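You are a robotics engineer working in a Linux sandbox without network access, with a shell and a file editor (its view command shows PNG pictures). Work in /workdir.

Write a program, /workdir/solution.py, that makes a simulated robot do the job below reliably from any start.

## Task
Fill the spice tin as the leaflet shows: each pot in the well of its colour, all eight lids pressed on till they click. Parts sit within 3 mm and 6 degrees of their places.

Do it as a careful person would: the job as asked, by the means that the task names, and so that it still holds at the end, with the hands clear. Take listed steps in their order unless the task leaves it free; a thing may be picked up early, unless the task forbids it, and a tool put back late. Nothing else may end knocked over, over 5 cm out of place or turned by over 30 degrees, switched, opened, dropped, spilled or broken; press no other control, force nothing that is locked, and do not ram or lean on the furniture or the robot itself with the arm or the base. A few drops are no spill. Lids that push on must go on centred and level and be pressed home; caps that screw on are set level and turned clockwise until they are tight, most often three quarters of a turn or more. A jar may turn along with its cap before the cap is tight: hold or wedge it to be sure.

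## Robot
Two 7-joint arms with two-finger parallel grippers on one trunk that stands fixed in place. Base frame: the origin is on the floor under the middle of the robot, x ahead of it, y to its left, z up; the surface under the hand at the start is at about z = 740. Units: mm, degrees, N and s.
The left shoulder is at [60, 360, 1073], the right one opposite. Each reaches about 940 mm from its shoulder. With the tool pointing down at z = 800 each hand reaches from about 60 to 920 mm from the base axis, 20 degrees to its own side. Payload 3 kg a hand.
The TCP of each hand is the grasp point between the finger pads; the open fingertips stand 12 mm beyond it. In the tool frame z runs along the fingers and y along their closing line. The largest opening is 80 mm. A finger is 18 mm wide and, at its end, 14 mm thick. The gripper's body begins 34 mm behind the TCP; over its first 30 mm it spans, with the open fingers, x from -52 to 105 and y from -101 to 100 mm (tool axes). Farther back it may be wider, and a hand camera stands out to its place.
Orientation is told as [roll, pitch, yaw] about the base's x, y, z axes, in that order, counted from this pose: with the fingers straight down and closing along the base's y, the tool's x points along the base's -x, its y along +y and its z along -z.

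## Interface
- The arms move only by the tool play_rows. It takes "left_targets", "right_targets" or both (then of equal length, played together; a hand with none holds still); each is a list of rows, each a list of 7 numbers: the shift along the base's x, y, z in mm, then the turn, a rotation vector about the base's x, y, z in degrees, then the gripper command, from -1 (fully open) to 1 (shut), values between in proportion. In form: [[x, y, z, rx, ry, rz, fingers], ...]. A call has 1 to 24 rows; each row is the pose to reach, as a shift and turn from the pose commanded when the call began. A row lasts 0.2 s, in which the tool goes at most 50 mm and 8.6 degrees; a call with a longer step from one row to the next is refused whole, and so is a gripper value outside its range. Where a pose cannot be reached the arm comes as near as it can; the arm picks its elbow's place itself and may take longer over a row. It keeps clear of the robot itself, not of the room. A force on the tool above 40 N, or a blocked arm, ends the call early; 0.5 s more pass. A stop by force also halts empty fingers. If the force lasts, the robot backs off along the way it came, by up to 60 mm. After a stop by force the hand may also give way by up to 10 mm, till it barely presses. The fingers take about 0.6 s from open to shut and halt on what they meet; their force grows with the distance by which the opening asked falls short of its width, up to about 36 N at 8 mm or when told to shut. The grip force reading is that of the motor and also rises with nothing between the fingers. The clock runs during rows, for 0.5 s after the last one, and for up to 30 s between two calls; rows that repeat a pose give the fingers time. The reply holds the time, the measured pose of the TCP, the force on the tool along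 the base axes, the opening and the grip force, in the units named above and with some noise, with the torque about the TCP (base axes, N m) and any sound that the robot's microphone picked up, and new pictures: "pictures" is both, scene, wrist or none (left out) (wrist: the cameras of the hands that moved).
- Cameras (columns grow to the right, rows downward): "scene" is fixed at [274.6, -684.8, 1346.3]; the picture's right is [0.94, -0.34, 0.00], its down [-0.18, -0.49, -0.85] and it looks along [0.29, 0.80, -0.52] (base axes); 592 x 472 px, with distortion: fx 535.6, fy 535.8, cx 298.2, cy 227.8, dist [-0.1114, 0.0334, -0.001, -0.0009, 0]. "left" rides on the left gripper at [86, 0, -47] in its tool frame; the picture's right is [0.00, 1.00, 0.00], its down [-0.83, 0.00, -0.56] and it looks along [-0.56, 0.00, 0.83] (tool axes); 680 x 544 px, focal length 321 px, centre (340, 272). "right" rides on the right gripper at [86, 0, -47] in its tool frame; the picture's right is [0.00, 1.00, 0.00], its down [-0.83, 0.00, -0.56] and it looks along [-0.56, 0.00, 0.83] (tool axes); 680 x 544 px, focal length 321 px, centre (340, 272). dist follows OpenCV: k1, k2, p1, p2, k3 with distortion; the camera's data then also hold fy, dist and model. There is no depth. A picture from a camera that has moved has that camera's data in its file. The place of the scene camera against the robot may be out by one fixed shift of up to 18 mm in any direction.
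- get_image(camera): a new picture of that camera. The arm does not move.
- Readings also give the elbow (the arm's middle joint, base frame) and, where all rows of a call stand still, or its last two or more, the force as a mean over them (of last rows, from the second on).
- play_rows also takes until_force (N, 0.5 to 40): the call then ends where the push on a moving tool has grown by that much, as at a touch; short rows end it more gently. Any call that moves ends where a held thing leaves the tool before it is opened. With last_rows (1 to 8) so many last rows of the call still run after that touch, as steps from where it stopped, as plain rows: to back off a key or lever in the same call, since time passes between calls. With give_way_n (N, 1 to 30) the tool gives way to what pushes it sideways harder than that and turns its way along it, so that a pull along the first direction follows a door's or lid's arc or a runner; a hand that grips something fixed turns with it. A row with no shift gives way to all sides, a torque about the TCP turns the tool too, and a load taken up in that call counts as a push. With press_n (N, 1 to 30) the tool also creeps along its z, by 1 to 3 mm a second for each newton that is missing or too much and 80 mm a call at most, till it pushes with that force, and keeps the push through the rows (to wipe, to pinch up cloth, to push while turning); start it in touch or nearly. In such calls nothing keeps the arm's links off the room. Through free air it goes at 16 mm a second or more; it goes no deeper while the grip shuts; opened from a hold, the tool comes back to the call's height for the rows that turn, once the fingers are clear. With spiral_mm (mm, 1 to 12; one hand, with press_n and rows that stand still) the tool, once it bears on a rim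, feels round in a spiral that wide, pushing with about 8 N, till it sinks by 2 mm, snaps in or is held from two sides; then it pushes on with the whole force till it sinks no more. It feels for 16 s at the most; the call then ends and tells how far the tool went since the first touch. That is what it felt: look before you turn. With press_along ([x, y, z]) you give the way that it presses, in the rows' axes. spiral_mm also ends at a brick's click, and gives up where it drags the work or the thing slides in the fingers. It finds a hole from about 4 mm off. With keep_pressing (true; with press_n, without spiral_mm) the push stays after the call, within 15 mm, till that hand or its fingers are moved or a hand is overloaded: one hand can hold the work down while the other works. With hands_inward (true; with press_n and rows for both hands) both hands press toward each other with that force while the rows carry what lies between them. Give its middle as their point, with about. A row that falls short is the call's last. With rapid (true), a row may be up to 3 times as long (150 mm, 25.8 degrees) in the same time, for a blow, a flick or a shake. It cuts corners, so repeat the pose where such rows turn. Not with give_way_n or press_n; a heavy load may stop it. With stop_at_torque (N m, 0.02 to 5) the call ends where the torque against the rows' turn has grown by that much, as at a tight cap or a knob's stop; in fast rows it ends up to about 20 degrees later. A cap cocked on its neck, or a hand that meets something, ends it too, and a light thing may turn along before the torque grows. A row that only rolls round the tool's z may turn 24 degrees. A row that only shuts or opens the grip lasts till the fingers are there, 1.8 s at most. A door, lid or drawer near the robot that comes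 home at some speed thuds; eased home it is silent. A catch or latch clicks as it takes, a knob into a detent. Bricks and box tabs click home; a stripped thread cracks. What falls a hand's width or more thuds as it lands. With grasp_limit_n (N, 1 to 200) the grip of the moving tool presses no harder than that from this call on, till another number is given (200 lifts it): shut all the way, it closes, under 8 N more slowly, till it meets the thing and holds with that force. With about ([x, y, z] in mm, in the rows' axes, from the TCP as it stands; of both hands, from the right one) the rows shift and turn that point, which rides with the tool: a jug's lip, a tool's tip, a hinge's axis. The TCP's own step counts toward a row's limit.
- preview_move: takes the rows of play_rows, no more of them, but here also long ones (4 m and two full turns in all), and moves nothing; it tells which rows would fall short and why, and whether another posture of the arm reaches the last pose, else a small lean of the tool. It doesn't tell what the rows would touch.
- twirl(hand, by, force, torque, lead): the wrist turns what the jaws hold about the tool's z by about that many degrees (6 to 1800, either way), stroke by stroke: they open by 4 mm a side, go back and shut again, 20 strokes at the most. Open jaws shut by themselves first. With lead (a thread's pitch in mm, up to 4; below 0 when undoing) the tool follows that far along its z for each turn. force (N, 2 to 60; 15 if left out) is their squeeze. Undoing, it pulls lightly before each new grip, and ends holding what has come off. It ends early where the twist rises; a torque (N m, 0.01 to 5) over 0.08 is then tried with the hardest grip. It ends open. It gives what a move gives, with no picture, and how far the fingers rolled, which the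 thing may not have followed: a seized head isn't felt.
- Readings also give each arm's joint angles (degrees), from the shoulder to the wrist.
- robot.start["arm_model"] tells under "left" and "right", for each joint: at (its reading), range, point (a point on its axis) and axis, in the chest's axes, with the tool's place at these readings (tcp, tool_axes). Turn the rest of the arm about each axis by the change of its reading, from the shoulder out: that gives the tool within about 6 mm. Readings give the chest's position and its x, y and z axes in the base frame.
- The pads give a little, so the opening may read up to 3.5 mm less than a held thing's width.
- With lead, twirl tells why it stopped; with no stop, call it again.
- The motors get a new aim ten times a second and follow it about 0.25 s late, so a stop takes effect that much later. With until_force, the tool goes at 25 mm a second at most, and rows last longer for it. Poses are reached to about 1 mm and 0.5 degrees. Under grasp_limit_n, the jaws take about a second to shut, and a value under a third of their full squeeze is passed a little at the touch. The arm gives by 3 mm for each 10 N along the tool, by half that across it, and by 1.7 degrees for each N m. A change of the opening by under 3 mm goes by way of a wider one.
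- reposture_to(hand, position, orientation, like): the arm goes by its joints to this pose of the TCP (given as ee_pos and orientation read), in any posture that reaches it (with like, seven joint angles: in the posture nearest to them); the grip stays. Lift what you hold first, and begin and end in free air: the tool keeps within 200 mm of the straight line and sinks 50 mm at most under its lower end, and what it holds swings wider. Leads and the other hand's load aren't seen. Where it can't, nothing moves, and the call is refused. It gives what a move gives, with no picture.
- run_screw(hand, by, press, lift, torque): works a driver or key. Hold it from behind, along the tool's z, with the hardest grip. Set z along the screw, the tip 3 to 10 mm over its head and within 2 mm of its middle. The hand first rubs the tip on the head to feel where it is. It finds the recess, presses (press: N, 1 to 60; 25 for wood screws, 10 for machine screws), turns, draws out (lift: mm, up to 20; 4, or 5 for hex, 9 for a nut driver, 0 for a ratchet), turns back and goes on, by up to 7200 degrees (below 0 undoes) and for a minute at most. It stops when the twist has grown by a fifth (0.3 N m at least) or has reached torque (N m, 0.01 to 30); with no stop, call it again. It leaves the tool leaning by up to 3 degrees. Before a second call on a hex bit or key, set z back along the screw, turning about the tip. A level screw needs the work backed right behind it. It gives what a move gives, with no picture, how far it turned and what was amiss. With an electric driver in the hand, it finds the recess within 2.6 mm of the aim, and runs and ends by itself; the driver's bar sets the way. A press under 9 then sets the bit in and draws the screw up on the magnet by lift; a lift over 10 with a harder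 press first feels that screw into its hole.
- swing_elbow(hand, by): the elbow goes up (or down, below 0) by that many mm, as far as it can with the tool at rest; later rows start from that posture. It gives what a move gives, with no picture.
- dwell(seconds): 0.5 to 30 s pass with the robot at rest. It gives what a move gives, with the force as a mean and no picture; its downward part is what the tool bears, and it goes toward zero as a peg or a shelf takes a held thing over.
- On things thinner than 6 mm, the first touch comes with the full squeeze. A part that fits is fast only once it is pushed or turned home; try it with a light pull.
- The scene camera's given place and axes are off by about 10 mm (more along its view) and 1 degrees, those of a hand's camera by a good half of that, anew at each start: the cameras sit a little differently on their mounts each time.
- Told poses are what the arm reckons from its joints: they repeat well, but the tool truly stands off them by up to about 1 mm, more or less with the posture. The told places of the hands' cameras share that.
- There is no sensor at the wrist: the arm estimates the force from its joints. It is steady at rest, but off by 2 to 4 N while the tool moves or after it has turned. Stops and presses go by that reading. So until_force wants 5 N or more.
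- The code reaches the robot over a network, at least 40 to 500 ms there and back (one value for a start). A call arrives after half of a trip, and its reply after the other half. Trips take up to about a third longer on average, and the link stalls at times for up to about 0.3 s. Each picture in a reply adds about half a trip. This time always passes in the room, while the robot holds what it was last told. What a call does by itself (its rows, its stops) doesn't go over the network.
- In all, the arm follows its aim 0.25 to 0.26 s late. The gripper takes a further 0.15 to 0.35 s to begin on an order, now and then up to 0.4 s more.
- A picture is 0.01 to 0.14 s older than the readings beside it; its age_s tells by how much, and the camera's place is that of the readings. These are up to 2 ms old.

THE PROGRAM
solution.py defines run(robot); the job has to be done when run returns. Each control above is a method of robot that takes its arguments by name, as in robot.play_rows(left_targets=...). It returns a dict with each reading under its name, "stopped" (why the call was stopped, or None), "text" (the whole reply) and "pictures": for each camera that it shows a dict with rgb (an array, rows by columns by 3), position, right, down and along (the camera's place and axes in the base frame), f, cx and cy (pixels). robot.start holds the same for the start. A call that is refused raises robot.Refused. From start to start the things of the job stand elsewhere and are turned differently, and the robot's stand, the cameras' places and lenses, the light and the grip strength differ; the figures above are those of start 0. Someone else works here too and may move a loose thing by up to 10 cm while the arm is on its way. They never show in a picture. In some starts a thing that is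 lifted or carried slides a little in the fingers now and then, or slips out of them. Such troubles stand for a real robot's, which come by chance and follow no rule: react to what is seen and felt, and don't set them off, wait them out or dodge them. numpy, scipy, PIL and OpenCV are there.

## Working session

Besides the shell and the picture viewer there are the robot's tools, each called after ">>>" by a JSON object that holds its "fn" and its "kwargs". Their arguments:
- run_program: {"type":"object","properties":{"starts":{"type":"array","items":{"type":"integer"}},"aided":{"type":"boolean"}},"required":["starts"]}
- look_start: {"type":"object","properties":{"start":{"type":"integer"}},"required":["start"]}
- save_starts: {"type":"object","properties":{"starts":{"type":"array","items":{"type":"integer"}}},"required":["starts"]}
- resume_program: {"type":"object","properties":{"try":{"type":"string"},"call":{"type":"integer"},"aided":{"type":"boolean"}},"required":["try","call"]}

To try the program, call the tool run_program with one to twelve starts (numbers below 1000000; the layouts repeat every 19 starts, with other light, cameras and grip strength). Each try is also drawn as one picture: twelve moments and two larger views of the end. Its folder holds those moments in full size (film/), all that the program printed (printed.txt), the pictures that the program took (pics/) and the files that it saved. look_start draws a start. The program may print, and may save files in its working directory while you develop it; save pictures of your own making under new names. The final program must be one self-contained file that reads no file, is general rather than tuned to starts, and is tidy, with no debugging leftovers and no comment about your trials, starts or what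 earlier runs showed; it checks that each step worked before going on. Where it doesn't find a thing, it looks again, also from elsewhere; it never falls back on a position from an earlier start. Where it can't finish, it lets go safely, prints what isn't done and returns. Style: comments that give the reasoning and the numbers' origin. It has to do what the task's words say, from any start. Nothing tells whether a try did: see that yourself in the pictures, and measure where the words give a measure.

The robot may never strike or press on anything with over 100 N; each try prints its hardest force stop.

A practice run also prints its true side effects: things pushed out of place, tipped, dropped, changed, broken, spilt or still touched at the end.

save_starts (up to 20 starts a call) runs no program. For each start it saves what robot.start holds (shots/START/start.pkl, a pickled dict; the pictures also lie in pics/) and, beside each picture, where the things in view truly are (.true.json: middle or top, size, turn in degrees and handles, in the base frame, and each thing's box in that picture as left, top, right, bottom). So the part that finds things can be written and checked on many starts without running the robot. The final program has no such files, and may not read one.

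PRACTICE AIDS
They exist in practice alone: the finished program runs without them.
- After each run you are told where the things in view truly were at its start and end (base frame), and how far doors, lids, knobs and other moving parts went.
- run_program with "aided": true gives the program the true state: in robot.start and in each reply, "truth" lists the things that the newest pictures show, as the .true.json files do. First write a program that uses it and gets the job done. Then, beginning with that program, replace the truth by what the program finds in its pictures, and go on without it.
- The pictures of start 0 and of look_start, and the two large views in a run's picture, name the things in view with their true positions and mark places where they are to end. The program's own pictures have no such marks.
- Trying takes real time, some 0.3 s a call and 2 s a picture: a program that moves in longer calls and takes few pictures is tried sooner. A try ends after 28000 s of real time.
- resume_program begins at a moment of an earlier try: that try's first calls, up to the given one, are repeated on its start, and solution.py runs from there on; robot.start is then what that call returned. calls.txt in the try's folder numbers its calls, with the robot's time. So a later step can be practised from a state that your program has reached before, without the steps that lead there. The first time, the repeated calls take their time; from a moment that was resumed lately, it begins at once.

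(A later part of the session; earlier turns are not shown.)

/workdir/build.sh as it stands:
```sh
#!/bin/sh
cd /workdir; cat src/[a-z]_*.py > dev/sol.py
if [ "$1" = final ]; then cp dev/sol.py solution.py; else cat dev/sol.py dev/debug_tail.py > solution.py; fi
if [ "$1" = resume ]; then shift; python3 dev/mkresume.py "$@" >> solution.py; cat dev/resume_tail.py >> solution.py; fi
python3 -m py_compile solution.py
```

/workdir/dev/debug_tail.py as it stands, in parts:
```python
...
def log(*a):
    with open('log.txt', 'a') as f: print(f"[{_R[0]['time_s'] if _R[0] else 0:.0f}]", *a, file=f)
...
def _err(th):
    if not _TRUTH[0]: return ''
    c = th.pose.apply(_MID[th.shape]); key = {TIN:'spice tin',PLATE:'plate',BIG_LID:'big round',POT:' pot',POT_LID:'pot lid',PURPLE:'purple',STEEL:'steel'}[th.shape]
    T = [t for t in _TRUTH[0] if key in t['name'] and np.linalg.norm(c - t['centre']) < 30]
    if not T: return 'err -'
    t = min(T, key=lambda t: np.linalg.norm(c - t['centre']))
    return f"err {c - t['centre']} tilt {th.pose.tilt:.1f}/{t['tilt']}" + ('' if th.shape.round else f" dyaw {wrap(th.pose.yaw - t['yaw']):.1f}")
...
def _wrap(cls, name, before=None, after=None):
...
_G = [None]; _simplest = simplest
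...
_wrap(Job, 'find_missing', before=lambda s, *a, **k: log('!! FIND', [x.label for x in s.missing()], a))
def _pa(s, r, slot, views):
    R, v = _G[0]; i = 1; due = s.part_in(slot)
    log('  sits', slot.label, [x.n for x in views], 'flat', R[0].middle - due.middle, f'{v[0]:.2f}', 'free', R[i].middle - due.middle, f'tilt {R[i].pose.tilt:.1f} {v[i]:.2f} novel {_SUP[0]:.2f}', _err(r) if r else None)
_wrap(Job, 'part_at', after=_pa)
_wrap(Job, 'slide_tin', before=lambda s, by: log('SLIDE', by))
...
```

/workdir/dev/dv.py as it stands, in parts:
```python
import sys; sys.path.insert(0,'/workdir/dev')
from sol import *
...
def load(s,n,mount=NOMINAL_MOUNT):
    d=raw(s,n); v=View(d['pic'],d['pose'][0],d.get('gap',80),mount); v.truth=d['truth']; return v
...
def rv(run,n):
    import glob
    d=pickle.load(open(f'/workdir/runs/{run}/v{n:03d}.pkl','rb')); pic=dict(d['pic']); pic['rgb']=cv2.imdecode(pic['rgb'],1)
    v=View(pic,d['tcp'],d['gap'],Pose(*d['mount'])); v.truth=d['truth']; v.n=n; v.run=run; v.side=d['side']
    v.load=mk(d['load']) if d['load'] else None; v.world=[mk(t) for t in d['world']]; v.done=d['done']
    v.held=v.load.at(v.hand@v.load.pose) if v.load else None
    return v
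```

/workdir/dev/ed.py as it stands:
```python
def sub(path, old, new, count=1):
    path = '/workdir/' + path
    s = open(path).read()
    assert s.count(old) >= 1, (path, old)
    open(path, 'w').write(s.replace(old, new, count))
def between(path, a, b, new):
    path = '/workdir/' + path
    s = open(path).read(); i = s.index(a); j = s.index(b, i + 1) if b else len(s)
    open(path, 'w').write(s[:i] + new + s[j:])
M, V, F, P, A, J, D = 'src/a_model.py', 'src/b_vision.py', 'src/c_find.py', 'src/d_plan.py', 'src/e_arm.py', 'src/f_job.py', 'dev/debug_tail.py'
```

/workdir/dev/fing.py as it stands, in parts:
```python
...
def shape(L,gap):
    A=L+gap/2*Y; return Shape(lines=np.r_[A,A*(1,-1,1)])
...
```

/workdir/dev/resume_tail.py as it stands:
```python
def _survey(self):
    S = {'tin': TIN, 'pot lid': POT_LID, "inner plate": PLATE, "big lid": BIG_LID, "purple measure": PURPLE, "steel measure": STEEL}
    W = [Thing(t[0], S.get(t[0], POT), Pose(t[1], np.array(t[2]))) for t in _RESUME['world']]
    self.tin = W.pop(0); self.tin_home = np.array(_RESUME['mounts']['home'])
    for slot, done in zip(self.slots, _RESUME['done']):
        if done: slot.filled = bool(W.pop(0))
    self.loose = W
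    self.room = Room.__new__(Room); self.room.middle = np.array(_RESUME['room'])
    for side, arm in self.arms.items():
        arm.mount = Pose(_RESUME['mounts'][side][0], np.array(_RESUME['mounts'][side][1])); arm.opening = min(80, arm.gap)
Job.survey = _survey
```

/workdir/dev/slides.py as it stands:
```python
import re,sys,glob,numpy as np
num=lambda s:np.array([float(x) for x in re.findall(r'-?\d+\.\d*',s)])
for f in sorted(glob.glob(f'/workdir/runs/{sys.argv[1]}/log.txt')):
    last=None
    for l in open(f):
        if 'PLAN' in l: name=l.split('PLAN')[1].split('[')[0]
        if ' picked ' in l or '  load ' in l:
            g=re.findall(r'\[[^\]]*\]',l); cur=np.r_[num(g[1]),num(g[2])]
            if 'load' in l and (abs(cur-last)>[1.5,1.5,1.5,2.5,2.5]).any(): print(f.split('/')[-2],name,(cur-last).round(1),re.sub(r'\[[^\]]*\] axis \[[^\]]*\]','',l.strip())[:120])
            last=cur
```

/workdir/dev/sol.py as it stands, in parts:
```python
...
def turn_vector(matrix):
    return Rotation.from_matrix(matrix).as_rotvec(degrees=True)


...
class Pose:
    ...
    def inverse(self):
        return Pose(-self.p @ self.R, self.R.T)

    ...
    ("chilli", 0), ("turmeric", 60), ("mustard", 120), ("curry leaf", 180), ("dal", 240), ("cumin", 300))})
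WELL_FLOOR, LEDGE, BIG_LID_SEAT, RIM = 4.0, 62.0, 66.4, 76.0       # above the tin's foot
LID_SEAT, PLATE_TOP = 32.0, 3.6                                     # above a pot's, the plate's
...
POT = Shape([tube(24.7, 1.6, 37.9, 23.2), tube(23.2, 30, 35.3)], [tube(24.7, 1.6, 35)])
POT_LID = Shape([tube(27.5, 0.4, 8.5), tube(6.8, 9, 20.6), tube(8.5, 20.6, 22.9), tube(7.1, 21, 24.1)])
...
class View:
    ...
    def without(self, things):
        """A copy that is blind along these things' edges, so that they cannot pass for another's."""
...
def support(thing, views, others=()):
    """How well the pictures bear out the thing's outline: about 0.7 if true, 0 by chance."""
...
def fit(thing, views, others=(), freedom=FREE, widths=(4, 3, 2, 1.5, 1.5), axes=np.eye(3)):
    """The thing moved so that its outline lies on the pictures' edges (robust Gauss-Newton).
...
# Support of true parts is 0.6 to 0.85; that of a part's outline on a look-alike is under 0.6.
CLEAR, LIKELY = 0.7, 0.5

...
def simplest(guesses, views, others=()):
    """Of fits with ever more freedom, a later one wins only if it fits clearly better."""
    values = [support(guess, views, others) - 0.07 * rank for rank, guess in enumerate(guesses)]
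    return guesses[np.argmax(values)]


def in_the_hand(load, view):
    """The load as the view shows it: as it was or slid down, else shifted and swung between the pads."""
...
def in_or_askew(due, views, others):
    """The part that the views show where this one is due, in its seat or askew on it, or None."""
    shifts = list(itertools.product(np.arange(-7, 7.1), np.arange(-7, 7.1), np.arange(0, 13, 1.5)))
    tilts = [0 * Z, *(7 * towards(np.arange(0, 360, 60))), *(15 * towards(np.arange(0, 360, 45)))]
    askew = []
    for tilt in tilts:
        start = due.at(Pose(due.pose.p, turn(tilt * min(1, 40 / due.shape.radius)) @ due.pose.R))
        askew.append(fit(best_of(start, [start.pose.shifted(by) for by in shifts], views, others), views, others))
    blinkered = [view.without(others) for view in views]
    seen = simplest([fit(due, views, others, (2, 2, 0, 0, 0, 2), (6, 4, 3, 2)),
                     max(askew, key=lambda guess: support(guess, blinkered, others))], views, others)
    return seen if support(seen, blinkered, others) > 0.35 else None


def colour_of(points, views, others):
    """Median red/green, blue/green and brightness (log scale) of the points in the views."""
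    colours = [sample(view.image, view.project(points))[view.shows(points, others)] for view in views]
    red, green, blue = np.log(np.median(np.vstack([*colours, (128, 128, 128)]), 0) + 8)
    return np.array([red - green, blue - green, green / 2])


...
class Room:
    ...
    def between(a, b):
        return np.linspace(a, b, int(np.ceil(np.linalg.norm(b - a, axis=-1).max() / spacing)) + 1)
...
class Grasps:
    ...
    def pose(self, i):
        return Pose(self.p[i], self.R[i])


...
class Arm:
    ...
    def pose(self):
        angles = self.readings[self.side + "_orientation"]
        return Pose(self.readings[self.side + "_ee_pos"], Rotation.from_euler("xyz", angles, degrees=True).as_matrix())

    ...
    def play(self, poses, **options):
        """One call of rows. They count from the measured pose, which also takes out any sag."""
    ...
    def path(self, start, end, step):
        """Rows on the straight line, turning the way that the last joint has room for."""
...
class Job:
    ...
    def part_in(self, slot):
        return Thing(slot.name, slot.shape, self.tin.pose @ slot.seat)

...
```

```bash
cd /workdir && python3 - <<'EOF'
import sys; sys.path.insert(0,'dev')
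from ed import *
sub(M,"66.4, 76.0","67.0, 76.0")
between(F,"    blinkered = [view.without","def colour_of(",'''    # An empty well's circles can give a tipped pot a support of 0.45, but not an upright one.
    blinkered = [view.without(others) for view in views]
    guesses = [guess for guess, least in ((fit(due, views, others, (2, 2, 0, 0, 0, 2), (6, 4, 3, 2)), FAINT),
                                          (max(askew, key=lambda guess: support(guess, blinkered, others)), LIKELY))
               if support(guess, blinkered, others) > least]
    return simplest(guesses, views, others) if guesses else None


''')
sub(F,"CLEAR, LIKELY = 0.7, 0.5","CLEAR, LIKELY, FAINT = 0.7, 0.5, 0.35")
between(D,"def _pa(","_wrap(Job, 'part_at'",'''def _pa(s, r, slot, views):
    log('  sits', slot.label, [x.n for x in views], *((r.middle - s.part_in(slot).middle, f'tilt {r.pose.tilt:.1f}', np.round(_G[0][1], 2).tolist(), _err(r)) if r else [None]))
''')
EOF
./build.sh; cat > /tmp/t.py <<'EOF'
import sys,re,glob,time; sys.path.insert(0,'/workdir/dev')
from dv import *
import sol
G=[0]; s0=sol.simplest
def simp(g,views,others=()): G[0]=g,[support(x,views,others) for x in g]; return s0(g,views,others)
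sol.simplest=simp
for f in sorted(glob.glob('/workdir/runs/01[25]*/log.txt')):
    run=f.split('/')[-2]; txt=open(f).read()
    for n in re.findall(r'picked.*\n(?:.*play.*\n)*.*load (\d+)',txt):
        v=rv(run,int(n)); t=time.time(); h=in_the_hand(v.load,v); q=v.hand.inverse()@h.pose
        d=np.r_[q.p-v.load.pose.p,turn_vector(q.R@v.load.pose.R.T)]
        if h.shape.round: d[5]=0
        if h.shape not in (POT,POT_LID) or abs(d).max()>1 or max(G[0][1])<.5: print(run[-2:],n,h.name[:8].ljust(8),np.round(G[0][1],2),G[0][0].index(h),d.round(1),f'{time.time()-t:.1f}')
EOF
python3 /tmp/t.py
```

```text
t0 107 inner pl [0.65 0.66 0.66] 0 [-0.  -0.1 -0.6 -0.1 -0.  -0.1] 2.6
t0 112 purple m [0.61 0.58 0.59] 0 [-0.1 -0.2 -0.2  0.5  0.   0.6] 0.5
t0 115 purple m [0.54 0.64 0.64] 1 [ 0.4  0.5  0.3 -0.1  0.3 -0.3] 1.2
t0 120 steel me [0.43 0.41 0.38] 0 [ 0.1  0.4  0.1 -1.2 -0.  -1.9] 0.6
t0 123 steel me [0.56 0.5  0.45] 0 [-0.   0.8 -0.2 -0.  -0.  -0.3] 0.9
t0 128 big lid  [0.71 0.71 0.71] 0 [-0.   0.4 -0.2 -0.  -0.   0. ] 1.6
t0 133 big lid  [0.66 0.69 0.69] 0 [-0.   0.5  0.  -0.   0.   0. ] 1.4
t0 149 big lid  [0.69 0.72 0.72] 0 [-0.   0.1 -0.  -0.1 -0.   0. ] 1.4
12 97 pot lid  [0.45 0.46 0.46] 0 [ 0.   0.9  0.2  0.2 -0.   0. ] 0.6
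12 104 inner pl [0.7  0.71 0.71] 0 [ 0.  -0.2 -0.3 -0.   0.   0.1] 2.1
12 109 purple m [0.59 0.62 0.62] 0 [ 0.  -0.4  0.7 -0.1  0.   0.1] 1.2
12 115 steel me [0.64 0.66 0.66] 0 [-0.   0.5 -0.3  0.2  0.   0.1] 0.9
12 122 big lid  [0.62 0.69 0.69] 0 [-0.   0.2  0.  -0.   0.   0. ] 1.6
39 23 salt     [0.61 0.62 0.61] 0 [-0.  -1.1 -0.   0.1  0.   0. ] 0.9
48 35 turmeric [0.69 0.7  0.7 ] 0 [-0.2  0.5 -2.8 -0.   0.   0. ] 0.7
49 57 cumin    [0.63 0.63 0.62] 0 [-0.   0.1 -1.3 -0.1  0.   0. ] 0.7
49 82 pot lid  [0.56 0.56 0.56] 0 [-0.2 -0.3 -2.6  0.1 -0.   0. ] 0.7
49 99 inner pl [0.6 0.6 0.6] 0 [ 0.   0.   0.2 -0.1 -0.   0.1] 2.3
49 106 purple m [0.53 0.52 0.52] 0 [0.1 0.4 0.2 0.1 0.  0. ] 0.3
49 109 purple m [0.6  0.68 0.69] 1 [-0.9 -0.6  1.   0.1  0.4 -0.2] 0.7
49 116 steel me [0.26 0.35 0.55] 2 [ 3.2  0.3 -2.9 -0.  -1.8 -3.3] 0.8
49 124 big lid  [0.55 0.57 0.57] 0 [ 0.  -0.2 -0.1  0.1  0.   0. ] 0.6
49 136 big lid  [0.42 0.55 0.55] 1 [ 0.4  0.9  0.4 -0.1  0.   0. ] 1.0
51 30 turmeric [0.58 0.71 0.71] 1 [ 0.8 -0.5 -1.4 -0.   0.9  0. ] 0.7
51 35 mustard  [0.58 0.61 0.61] 0 [-0.3  0.5 -1.   0.1  0.   0. ] 0.7
51 40 chilli   [0.58 0.65 0.65] 1 [ 0.9  0.7 -1.6  0.   0.9  0. ] 0.7
51 108 inner pl [0.68 0.72 0.72] 0 [ 0.  -0.4 -1.3  0.1  0.  -0.4] 2.6
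51 116 purple m [0.45 0.49 0.49] 0 [0.  0.  0.3 0.  0.  0.1] 0.3
51 124 purple m [0.53 0.68 0.68] 1 [ 0.9 -0.2 -0.   0.1  0.3  0.6] 1.1
51 129 steel me [0.67 0.69 0.69] 0 [ 0.   0.2 -0.7  0.1 -0.  -0.2] 1.0
51 139 big lid  [0.35 0.55 0.55] 1 [ 0.9  0.6 -0.5 -0.   0.2  0. ] 0.9
```

>>> {"fn": "run_program", "kwargs": {"starts": [39,43,46,48,44,47,52,56], "aided": true}}

```text
start 39: the program ran to its end; ended at 1016 s after 494 calls; force stops 0; side effects: none; picture: runs/016_start39/film.png
truly, at the start (base frame, mm): round spice tin middle [685.0, 130.0, 790.0], turned -90.0 degrees; salt pot middle [484.0, 597.0, 759.0], turned -44.0 degrees; chilli pot middle [517.0, -104.0, 771.0], turned -90.0 degrees; turmeric pot middle [537.0, 265.0, 771.0], turned 21.0 degrees; mustard pot middle [431.0, 259.0, 759.0], turned 90.0 degrees; curry leaf pot middle [435.0, -107.0, 759.0], turned -73.0 degrees; dal pot middle [470.0, 461.0, 767.0], turned -147.0 degrees; cumin pot middle [593.0, -35.0, 771.0], turned -90.0 degrees; small steel measure middle [638.0, 299.0, 757.0], turned 179.0 degrees; purple measure middle [729.0, -22.0, 759.0], turned 0.0 degrees; notched inner plate middle [666.0, 437.0, 762.0], turned 95.0 degrees; pot lid middle [460.0, 350.0, 758.0], turned -172.0 degrees; pot lid middle [418.0, 87.0, 752.0], turned -33.0 degrees; pot lid middle [517.0, 130.0, 764.0], turned -90.0 degrees; pot lid middle [508.0, 0.0, 764.0], turned 99.0 degrees; pot lid middle [418.0, -20.0, 752.0], turned 15.0 degrees
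truly, at the end (base frame, mm): round spice tin middle [685.0, 130.0, 790.0], turned -90.0 degrees; small steel measure middle [638.0, 299.0, 757.0], turned 179.0 degrees; purple measure middle [729.0, -22.0, 759.0], turned 0.0 degrees; notched inner plate middle [686.0, 129.0, 824.0], turned -90.0 degrees; big round lid middle [716.0, -198.0, 775.0], turned -99.0 degrees
inner plate: the tin is not to be seen
inner plate: the tin is not to be seen
inner plate: the tin is not to be seen
inner plate: the tin is not to be seen
inner plate: the tin is not to be seen
inner plate: the tin is not to be seen
Stopped: the inner plate could not be put in.
Not done: inner plate, purple measure, steel measure, big lid

start 43: the program ran to its end; ended at 1345 s after 560 calls; force stops 0; side effects: none; picture: runs/016_start43/film.png
truly, at the start (base frame, mm): round spice tin middle [685.0, 80.0, 790.0], turned -90.0 degrees; salt pot middle [506.0, 548.0, 759.0], turned 23.0 degrees; chilli pot middle [611.0, -65.0, 771.0], turned 5.0 degrees; turmeric pot middle [437.0, 170.0, 759.0], turned 179.0 degrees; mustard pot middle [445.0, 97.0, 759.0], turned -89.0 degrees; curry leaf pot middle [435.0, -316.0, 759.0], turned 83.0 degrees; dal pot middle [470.0, 452.0, 767.0], turned -134.0 degrees; cumin pot middle [433.0, -219.0, 759.0], turned -124.0 degrees; small steel measure middle [581.0, 342.0, 757.0], turned -173.0 degrees; purple measure middle [729.0, -72.0, 759.0], turned 0.0 degrees; notched inner plate middle [787.0, 461.0, 762.0], turned 133.0 degrees; pot lid middle [595.0, 247.0, 764.0], turned -90.0 degrees; pot lid middle [517.0, 158.0, 764.0], turned -90.0 degrees; pot lid middle [517.0, 80.0, 764.0], turned -90.0 degrees; pot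 lid middle [438.0, 282.0, 752.0], turned 83.0 degrees; pot lid middle [465.0, -15.0, 759.0], turned -51.0 degrees
truly, at the end (base frame, mm): round spice tin middle [685.0, 80.0, 790.0], turned -90.0 degrees; small steel measure middle [581.0, 342.0, 757.0], turned -173.0 degrees; purple measure middle [729.0, -72.0, 759.0], turned 0.0 degrees; notched inner plate middle [685.0, 80.0, 824.0], turned -90.0 degrees; big round lid middle [719.0, -232.0, 775.0], turned -90.0 degrees
salt pot: it is not where it was
inner plate: the tin is not to be seen
inner plate: the tin is not to be seen
inner plate: the tin is not to be seen
inner plate: the tin is not to be seen
inner plate: the tin is not to be seen
inner plate: the tin is not to be seen
Stopped: the inner plate could not be put in.
Not done: inner plate, purple measure, steel measure, big lid

start 46: the program ran to its end; ended at 1224 s after 529 calls; force stops 0; side effects: none; picture: runs/016_start46/film.png
truly, at the start (base frame, mm): round spice tin middle [722.0, -27.0, 790.0], turned -1.0 degrees; salt pot middle [482.0, 219.0, 759.0], turned 80.0 degrees; chilli pot middle [468.0, -223.0, 759.0], turned -129.0 degrees; turmeric pot middle [604.0, 167.0, 771.0], turned 2.0 degrees; mustard pot middle [572.0, 465.0, 759.0], turned -92.0 degrees; curry leaf pot middle [599.0, -190.0, 771.0], turned -61.0 degrees; dal pot middle [709.0, 147.0, 771.0], turned -98.0 degrees; cumin pot middle [587.0, -505.0, 759.0], turned -12.0 degrees; small steel measure middle [799.0, 194.0, 757.0], turned -48.0 degrees; purple measure middle [758.0, -179.0, 759.0], turned -168.0 degrees; notched inner plate middle [744.0, 408.0, 762.0], turned 150.0 degrees; pot lid middle [478.0, 311.0,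 752.0], turned 168.0 degrees; pot lid middle [475.0, -30.0, 752.0], turned -2.0 degrees; pot lid middle [559.0, 48.0, 764.0], turned -172.0 degrees; pot lid middle [562.0, -35.0, 764.0], turned 121.0 degrees; pot lid middle [481.0, -129.0, 752.0], turned 146.0 degrees
truly, at the end (base frame, mm): round spice tin middle [722.0, -27.0, 790.0], turned -1.0 degrees; small steel measure middle [799.0, 194.0, 757.0], turned -48.0 degrees; purple measure middle [758.0, -179.0, 759.0], turned -168.0 degrees; notched inner plate middle [723.0, -28.0, 824.0], turned -1.0 degrees; big round lid middle [769.0, -332.0, 775.0], turned -90.0 degrees
inner plate: the tin is not to be seen
inner plate: the tin is not to be seen
inner plate: the tin is not to be seen
inner plate: the tin is not to be seen
inner plate: the tin is not to be seen
inner plate: the tin is not to be seen
Stopped: the inner plate could not be put in.
Not done: inner plate, purple measure, steel measure, big lid

start 48: the program ran to its end; ended at 485 s after 233 calls; force stops 0; side effects: none; picture: runs/016_start48/film.png
truly, at the start (base frame, mm): round spice tin middle [785.0, 230.0, 790.0], turned -90.0 degrees; salt pot middle [645.0, 516.0, 771.0], turned -135.0 degrees; chilli pot middle [548.0, -36.0, 759.0], turned -166.0 degrees; turmeric pot middle [527.0, 416.0, 759.0], turned -76.0 degrees; mustard pot middle [524.0, 257.0, 759.0], turned 56.0 degrees; curry leaf pot middle [740.0, -247.0, 759.0], turned 71.0 degrees; dal pot middle [574.0, 709.0, 759.0], turned 177.0 degrees; cumin pot middle [668.0, -98.0, 771.0], turned -159.0 degrees; small steel measure middle [915.0, 276.0, 757.0], turned 87.0 degrees; purple measure middle [829.0, 78.0, 759.0], turned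 0.0 degrees; notched inner plate middle [805.0, 625.0, 762.0], turned -5.0 degrees; pot lid middle [540.0, 525.0, 752.0], turned -25.0 degrees; pot lid middle [614.0, 368.0, 764.0], turned -143.0 degrees; pot lid middle [628.0, 213.0, 764.0], turned 158.0 degrees; pot lid middle [541.0, 40.0, 752.0], turned 89.0 degrees; pot lid middle [536.0, 151.0, 752.0], turned 95.0 degrees
truly, at the end (base frame, mm): round spice tin middle [785.0, 230.0, 790.0], turned -90.0 degrees; salt pot middle [785.0, 230.0, 775.0], turned -164.0 degrees; chilli pot middle [548.0, -36.0, 759.0], turned -166.0 degrees; turmeric pot middle [840.0, 198.0, 775.0], turned -114.0 degrees; mustard pot middle [841.0, 262.0, 775.0], turned 94.0 degrees; curry leaf pot middle [740.0, -247.0, 759.0], turned 71.0 degrees; dal pot middle [574.0, 709.0, 759.0], turned 177.0 degrees; cumin pot middle [668.0, -98.0, 771.0], turned -159.0 degrees; small steel measure middle [915.0, 276.0, 757.0], turned 87.0 degrees; purple measure middle [829.0, 78.0, 759.0], turned 0.0 degrees; notched inner plate middle [805.0, 625.0, 762.0], turned -5.0 degrees; pot lid middle [540.0, 525.0, 752.0], turned -25.0 degrees; pot lid middle [628.0, 213.0, 764.0], turned 158.0 degrees; pot lid middle [541.0, 40.0, 752.0], turned 89.0 degrees; pot lid middle [536.0, 151.0, 752.0], turned 95.0 degrees; pot lid middle [532.0, -128.0, 752.0], turned -110.0 degrees
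curry leaf pot: the hand cannot get at it
curry leaf pot: the hand cannot get at it
curry leaf pot: the hand cannot get at it
curry leaf pot: the hand cannot get at it
curry leaf pot: the hand cannot get at it
curry leaf pot: the hand cannot get at it
Stopped: the curry leaf pot could not be put in.
Not done: chilli pot, curry leaf pot, dal pot, cumin pot, salt pot's lid, chilli pot's lid, turmeric pot's lid, mustard pot's lid, curry leaf pot's lid, dal pot's lid, cumin pot's lid, inner plate, purple measure, steel measure, big lid

start 44: the program ran to its end; ended at 1046 s after 493 calls; force stops 0; side effects: none; picture: runs/016_start44/film.png
truly, at the start (base frame, mm): round spice tin middle [735.0, 180.0, 790.0], turned -90.0 degrees; salt pot middle [644.0, 330.0, 771.0], turned -53.0 degrees; chilli pot middle [596.0, -104.0, 771.0], turned 20.0 degrees; turmeric pot middle [484.0, 546.0, 759.0], turned 138.0 degrees; mustard pot middle [556.0, 422.0, 771.0], turned 90.0 degrees; curry leaf pot middle [510.0, -128.0, 765.0], turned 166.0 degrees; dal pot middle [571.0, 633.0, 765.0], turned 77.0 degrees; cumin pot middle [484.0, 125.0, 759.0], turned 92.0 degrees; small steel measure middle [771.0, 361.0, 757.0], turned -4.0 degrees; purple measure middle [685.0, 12.0, 759.0], turned -174.0 degrees; notched inner plate middle [751.0, 518.0, 762.0], turned 97.0 degrees; pot lid middle [468.0, 364.0, 752.0], turned -72.0 degrees; pot lid middle [567.0, 258.0, 764.0], turned -90.0 degrees; pot lid middle [482.0, 248.0, 752.0], turned 43.0 degrees; pot lid middle [820.0, 34.0, 764.0], turned 88.0 degrees; pot lid middle [479.0, 13.0, 752.0], turned -81.0 degrees
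truly, at the end (base frame, mm): round spice tin middle [735.0, 180.0, 790.0], turned -90.0 degrees; small steel measure middle [771.0, 361.0, 757.0], turned -4.0 degrees; purple measure middle [685.0, 12.0, 759.0], turned -174.0 degrees; notched inner plate middle [735.0, 180.0, 824.0], turned -90.0 degrees; big round lid middle [769.0, -132.0, 775.0], turned -90.0 degrees
inner plate: the tin is not to be seen
inner plate: the tin is not to be seen
inner plate: the tin is not to be seen
inner plate: the tin is not to be seen
inner plate: the tin is not to be seen
inner plate: the tin is not to be seen
Stopped: the inner plate could not be put in.
Not done: inner plate, purple measure, steel measure, big lid

start 47: the program ran to its end; ended at 1059 s after 519 calls; force stops 0; side effects: none; picture: runs/016_start47/film.png
truly, at the start (base frame, mm): round spice tin middle [735.0, 130.0, 790.0], turned -90.0 degrees; salt pot middle [643.0, 599.0, 759.0], turned -45.0 degrees; chilli pot middle [489.0, -149.0, 759.0], turned 110.0 degrees; turmeric pot middle [677.0, 414.0, 771.0], turned -117.0 degrees; mustard pot middle [490.0, 218.0, 759.0], turned 166.0 degrees; curry leaf pot middle [608.0, -127.0, 771.0], turned 134.0 degrees; dal pot middle [546.0, 536.0, 771.0], turned 83.0 degrees; cumin pot middle [483.0, -19.0, 759.0], turned -4.0 degrees; small steel measure middle [782.0, 282.0, 757.0], turned 0.0 degrees; purple measure middle [779.0, -22.0, 759.0], turned 0.0 degrees; notched inner plate middle [848.0, 478.0, 762.0], turned 74.0 degrees; pot lid middle [674.0, 296.0, 764.0], turned -26.0 degrees; pot lid middle [659.0, 494.0, 764.0], turned -164.0 degrees; pot lid middle [569.0, 215.0, 764.0], turned -20.0 degrees; pot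 lid middle [472.0, 357.0, 752.0], turned 136.0 degrees; pot lid middle [523.0, 68.0, 761.0], turned -126.0 degrees
truly, at the end (base frame, mm): round spice tin middle [735.0, 130.0, 790.0], turned -90.0 degrees; small steel measure middle [782.0, 282.0, 757.0], turned 0.0 degrees; purple measure middle [779.0, -22.0, 759.0], turned 0.0 degrees; notched inner plate middle [735.0, 130.0, 824.0], turned -90.0 degrees; big round lid middle [769.0, -182.0, 775.0], turned -90.0 degrees
inner plate: the tin is not to be seen
inner plate: the tin is not to be seen
inner plate: the tin is not to be seen
inner plate: the tin is not to be seen
inner plate: the tin is not to be seen
inner plate: the tin is not to be seen
Stopped: the inner plate could not be put in.
Not done: inner plate, purple measure, steel measure, big lid

start 52: the program ran to its end; ended at 1353 s after 563 calls; force stops 0; side effects: none; picture: runs/016_start52/film.png
truly, at the start (base frame, mm): round spice tin middle [685.0, 180.0, 790.0], turned -90.0 degrees; salt pot middle [539.0, 651.0, 759.0], turned 38.0 degrees; chilli pot middle [537.0, 32.0, 771.0], turned -149.0 degrees; turmeric pot middle [438.0, 493.0, 759.0], turned -137.0 degrees; mustard pot middle [612.0, 331.0, 771.0], turned -71.0 degrees; curry leaf pot middle [544.0, -295.0, 759.0], turned 25.0 degrees; dal pot middle [426.0, 378.0, 759.0], turned -96.0 degrees; cumin pot middle [422.0, 111.0, 759.0], turned -3.0 degrees; small steel measure middle [741.0, 352.0, 757.0], turned -3.0 degrees; purple measure middle [694.0, 31.0, 759.0], turned 14.0 degrees; notched inner plate middle [714.0, 533.0, 762.0], turned -3.0 degrees; pot lid middle [424.0, 582.0, 752.0], turned -45.0 degrees; pot lid middle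 [459.0, 268.0, 758.0], turned -72.0 degrees; pot lid middle [508.0, 151.0, 764.0], turned 114.0 degrees; pot lid middle [505.0, 359.0, 764.0], turned -41.0 degrees; pot lid middle [419.0, 15.0, 752.0], turned -70.0 degrees
truly, at the end (base frame, mm): round spice tin middle [685.0, 180.0, 790.0], turned -90.0 degrees; small steel measure middle [741.0, 352.0, 757.0], turned -3.0 degrees; purple measure middle [694.0, 31.0, 759.0], turned 14.0 degrees; notched inner plate middle [685.0, 180.0, 824.0], turned -90.0 degrees; big round lid middle [709.0, -187.0, 775.0], turned 89.0 degrees
salt pot: the hand cannot get at it
inner plate: the tin is not to be seen
inner plate: the tin is not to be seen
inner plate: the tin is not to be seen
inner plate: the tin is not to be seen
inner plate: the tin is not to be seen
inner plate: the tin is not to be seen
Stopped: the inner plate could not be put in.
Not done: inner plate, purple measure, steel measure, big lid

start 56: the program ran to its end; ended at 1223 s after 584 calls; force stops 0; side effects: none; picture: runs/016_start56/film.png
truly, at the start (base frame, mm): round spice tin middle [790.0, 78.0, 790.0], turned -90.0 degrees; salt pot middle [643.0, 467.0, 771.0], turned -126.0 degrees; chilli pot middle [590.0, -133.0, 771.0], turned -4.0 degrees; turmeric pot middle [543.0, 331.0, 759.0], turned 103.0 degrees; mustard pot middle [618.0, 216.0, 771.0], turned -174.0 degrees; curry leaf pot middle [527.0, -341.0, 759.0], turned -34.0 degrees; dal pot middle [524.0, 446.0, 759.0], turned 137.0 degrees; cumin pot middle [525.0, -232.0, 759.0], turned 167.0 degrees; small steel measure middle [838.0, 229.0, 757.0], turned 0.0 degrees; purple measure middle [823.0, -82.0, 759.0], turned -166.0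 degrees; notched inner plate middle [858.0, 447.0, 762.0], turned 14.0 degrees; pot lid middle [630.0, 138.0, 764.0], turned 74.0 degrees; pot lid middle [552.0, -20.0, 752.0], turned -75.0 degrees; pot lid middle [665.0, -72.0, 764.0], turned 99.0 degrees; pot lid middle [634.0, 43.0, 764.0], turned 163.0 degrees; pot lid middle [530.0, 121.0, 752.0], turned 95.0 degrees
truly, at the end (base frame, mm): round spice tin middle [791.0, 78.0, 790.0], turned -90.0 degrees; small steel measure middle [838.0, 229.0, 757.0], turned 0.0 degrees; purple measure middle [823.0, -82.0, 759.0], turned -166.0 degrees; notched inner plate middle [791.0, 77.0, 824.0], turned -90.0 degrees; big round lid middle [823.0, -234.0, 775.0], turned -90.0 degrees
curry leaf pot's lid: it is not where it was
inner plate: the tin is not to be seen
inner plate: the tin is not to be seen
inner plate: the tin is not to be seen
inner plate: the tin is not to be seen
inner plate: the tin is not to be seen
inner plate: the tin is not to be seen
Stopped: the inner plate could not be put in.
Not done: inner plate, purple measure, steel measure, big lid
```

```bash
cd /workdir; cat > dev/sum.sh <<'EOF'
for r in /workdir/runs/$1*; do echo == $(basename $r); grep -E "!!|END|SLIDE|Error|reach" $r/log.txt | grep -v "FIND \[\]" | cut -c1-${2:-150} | head -${3:-14}; done
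EOF
sh dev/sum.sh 016; python3 dev/slides.py '016*'
```

```text
== 016_start39
[665] !! RECOVER inner plate [701.5 -62.8 990.1] y0.0 t20.0 80.0 []
[729] !! SETBACK in recover the tin is not to be seen
[729] !! RECOVER inner plate [781.3 385.2 989.1] y0.1 t0.2 80.0 []
[789] !! SETBACK in recover the tin is not to be seen
[789] !! RECOVER inner plate [ 675.2 -131.3  989.8] y-0.1 t20.3 80.0 []
[854] !! SETBACK in recover the tin is not to be seen
[854] !! RECOVER inner plate [575.  -13.6 989.8] y74.9 t0.2 80.0 []
[919] !! SETBACK in recover the tin is not to be seen
[919] !! RECOVER inner plate [740.1 395.5 989.5] y0.1 t20.1 80.0 []
[981] !! SETBACK in recover the tin is not to be seen
[1016] END ['inner plate', 'purple measure', 'steel measure', 'big lid'] cpu 1474 pics 150
== 016_start43
[127] !! SETBACK in recheck it is not where it was
[127] !! RECOVER salt pot [506.2 547.1 809.9] y44.3 t0.3 67.9 []
[143] !! FIND ['salt pot'] (array([506.2, 547.1, 809.9]),)
[912] !! elbow [-84.1, 476.0, 1342.0]
[928] !! RECOVER inner plate [720.8  54.2 990.3] y75.0 t0.3 80.0 []
[1008] !! SETBACK in recover the tin is not to be seen
[1008] !! RECOVER inner plate [ 735.8 -112.   989.4] y74.9 t0.2 80.0 []
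[1082] !! SETBACK in recover the tin is not to be seen
[1082] !! RECOVER inner plate [ 695.7 -134.8  990.1] y0.0 t20.2 80.0 []
[1160] !! SETBACK in recover the tin is not to be seen
[1160] !! RECOVER inner plate [740.  -75.4 990.1] y75.0 t0.1 80.0 []
[1235] !! SETBACK in recover the tin is not to be seen
[1235] !! RECOVER inner plate [ 714.9 -177.   989.7] y-0.2 t20.1 80.0 []
[1309] !! SETBACK in recover the tin is not to be seen
== 016_start44
[686] !! RECOVER inner plate [761.6 -13.3 990.5] y0.1 t0.2 80.0 []
[753] !! SETBACK in recover the tin is not to be seen
[753] !! RECOVER inner plate [721.5 364.9 990.1] y-0.2 t20.0 80.0 []
[810] !! SETBACK in recover the tin is not to be seen
[810] !! RECOVER inner plate [676.1 409.6 989.6] y-0.0 t0.1 80.0 []
[872] !! SETBACK in recover the tin is not to be seen
[872] !! RECOVER inner plate [754.8 -33.1 989.8] y0.2 t0.0 80.0 []
[944] !! SETBACK in recover the tin is not to be seen
[944] !! RECOVER inner plate [740.3 -44.8 988.9] y-0.3 t0.1 80.0 []
[1012] !! SETBACK in recover the tin is not to be seen
[1046] END ['inner plate', 'purple measure', 'steel measure', 'big lid'] cpu 1518 pics 151
== 016_start46
[804] !! RECOVER inner plate [ 702.1 -145.3  990. ] y0.1 t20.0 79.6 []
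[877] !! SETBACK in recover the tin is not to be seen
[877] !! RECOVER inner plate [ 782.4 -186.3  990.3] y-0.0 t0.3 79.6 []
[958] !! SETBACK in recover the tin is not to be seen
[958] !! RECOVER inner plate [ 795.8 -142.5  990.1] y-0.1 t0.1 79.6 []
[1033] !! SETBACK in recover the tin is not to be seen
[1033] !! RECOVER inner plate [ 815.6 -235.9  990.6] y74.9 t0.3 79.6 []
[1110] !! SETBACK in recover the tin is not to be seen
[1110] !! RECOVER inner plate [ 800.5 -176.3  989.9] y-0.3 t0.1 79.6 []
[1187] !! SETBACK in recover the tin is not to be seen
[1224] END ['inner plate', 'purple measure', 'steel measure', 'big lid'] cpu 1455 pics 157
== 016_start47
[684] !! RECOVER inner plate [761.7 -64.2 990.1] y-0.1 t0.3 79.8 []
[755] !! SETBACK in recover the tin is not to be seen
[755] !! RECOVER inner plate [ 782.  -106.8  989.9] y-0.0 t0.1 79.8 []
[822] !! SETBACK in recover the tin is not to be seen
[822] !! RECOVER inner plate [735.1 -61.3 991.1] y0.1 t0.1 79.8 []
[892] !! SETBACK in recover the tin is not to be seen
[892] !! RECOVER inner plate [695.3 -84.8 989.7] y-0.4 t0.3 79.8 []
[958] !! SETBACK in recover the tin is not to be seen
[958] !! RECOVER inner plate [740.1 -95.6 989.5] y-0.3 t0.4 79.8 []
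[1024] !! SETBACK in recover the tin is not to be seen
[1059] END ['inner plate', 'purple measure', 'steel measure', 'big lid'] cpu 1558 pics 153
== 016_start48
[250] !! RECOVER curry leaf pot [840.  197.2 875.7] y-30.3 t4.6 80.0 []
[261] !! FIND ['curry leaf pot'] (array([840. , 197.2, 875.7]),)
[304] !! RECOVER curry leaf pot [821.2 -34.3 990. ] y0.1 t14.9 80.0 []
[326] !! FIND ['curry leaf pot'] (array([821.2, -34.3, 990. ]),)
[351] !! RECOVER curry leaf pot [722.  -76.4 988.9] y-0.1 t0.2 80.0 []
[373] !! FIND ['curry leaf pot'] (array([722. , -76.4, 988.9]),)
[396] !! RECOVER curry leaf pot [ 675.4 -171.6  989.7] y0.0 t0.1 80.0 []
[413] !! FIND ['curry leaf pot'] (array([ 675.4, -171.6,  989.7]),)
[428] !! elbow [-127.9, 482.0, 1310.9]
[436] !! RECOVER curry leaf pot [ 694.6 -194.4  990.7] y-0.1 t19.6 80.0 []
[453] !! FIND ['curry leaf pot'] (array([ 694.6, -194.4,  990.7]),)
[485] END ['chilli pot', 'curry leaf pot', 'dal pot', 'cumin pot', "salt pot's lid", "chilli pot's lid", "turmeric pot's lid", "mustard pot's lid", "c
== 016_start52
[93] !! RECOVER salt pot [685.  -30.1 990.9] y-0.1 t19.7 80.1 []
[141] !! FIND ['salt pot'] (array([685. , -30.1, 990.9]),)
[974] !! RECOVER inner plate [736.  -80.9 989.5] y0.4 t0.6 80.1 []
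[1045] !! SETBACK in recover the tin is not to be seen
[1045] !! RECOVER inner plate [755.6 386.9 989.8] y0.1 t20.1 80.1 []
[1116] !! SETBACK in recover the tin is not to be seen
[1116] !! RECOVER inner plate [680.7 -43.6 990.3] y-0.0 t19.9 80.1 []
[1188] !! SETBACK in recover the tin is not to be seen
[1188] !! RECOVER inner plate [654.9 344.3 990.3] y-0.1 t19.7 80.1 []
[1253] !! SETBACK in recover the tin is not to be seen
[1253] !! RECOVER inner plate [647.  368.5 989.9] y-0.2 t19.7 80.1 []
[1318] !! SETBACK in recover the tin is not to be seen
[1353] END ['inner plate', 'purple measure', 'steel measure', 'big lid'] cpu 1429 pics 180
== 016_start56
[484] !! SETBACK in recheck it is not where it was
[484] !! RECOVER curry leaf pot's lid [630.9 138.2 807.5] y-19.7 t0.3 35.0 []
[493] !! FIND ["cumin pot's lid"] (array([630.9, 138.2, 807.5]),)
[792] !! RECOVER inner plate [781.9 -86.5 990.5] y75.2 t0.2 79.6 []
[866] !! SETBACK in recover the tin is not to be seen
[866] !! RECOVER inner plate [ 855.4 -112.3  990.1] y0.0 t14.9 79.6 []
[945] !! SETBACK in recover the tin is not to be seen
[945] !! RECOVER inner plate [ 756.2 -134.3  990. ] y0.0 t0.2 79.6 []
[1025] !! SETBACK in recover the tin is not to be seen
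[1025] !! RECOVER inner plate [741.  -75.7 989.4] y75.0 t0.3 79.6 []
[1107] !! SETBACK in recover the tin is not to be seen
[1107] !! RECOVER inner plate [714.6 -38.  990.7] y74.9 t0.3 79.6 []
[1185] !! SETBACK in recover the tin is not to be seen
[1223] END ['inner plate', 'purple measure', 'steel measure', 'big lid'] cpu 1583 pics 171
016_start46  inner plate  [ 1.9  0.2  0.2 -5.9 -0.5] [745]   load 100 0.30 0.72 0.72  gap 21.1 err [ 0.4 -0.1 -0. ] tilt 5.9/6 dyaw -0.1
016_start47  mustard pot  [-0.3 -0.5 -3.9  0.  -0.2] [148]   load 29 0.61 0.65 0.65  gap 48.2 err [ 0.5  0.  -0.2] tilt 0.0/0
016_start47  turmeric pot  [-0.2 -0.3 -3.1  0.   0. ] [183]   load 35 0.71 0.72 0.71  gap 48.2 err [-0.3 -0.5  0.5] tilt 0.2/0
016_start47  mustard pot's lid  [ 0.   0.  -2.9  0.   0. ] [364]   load 61 0.56 0.57 0.57  gap 15.2 err [ 0.1 -0.4 -0.4] tilt 0.1/0
016_start52  salt pot  [ 0.  -0.3 -2.8  0.   0. ] [281]   load 50 0.61 0.63 0.63  gap 48.3 err [-0.1  0.   0.4] tilt 0.2/0
016_start52  curry leaf pot  [ 0.1  0.3 -1.8  0.   0.2] [488]   load 73 0.59 0.63 0.63  gap 48.3 err [ 0.7  0.5 -0.1] tilt 0.1/1
016_start52  curry leaf pot's lid  [ 0.   0.  -2.4  0.   0.1] [768]   load 108 0.60 0.60 0.61  gap 15.0 err [0.  0.3 1.3] tilt 0.3/0
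```

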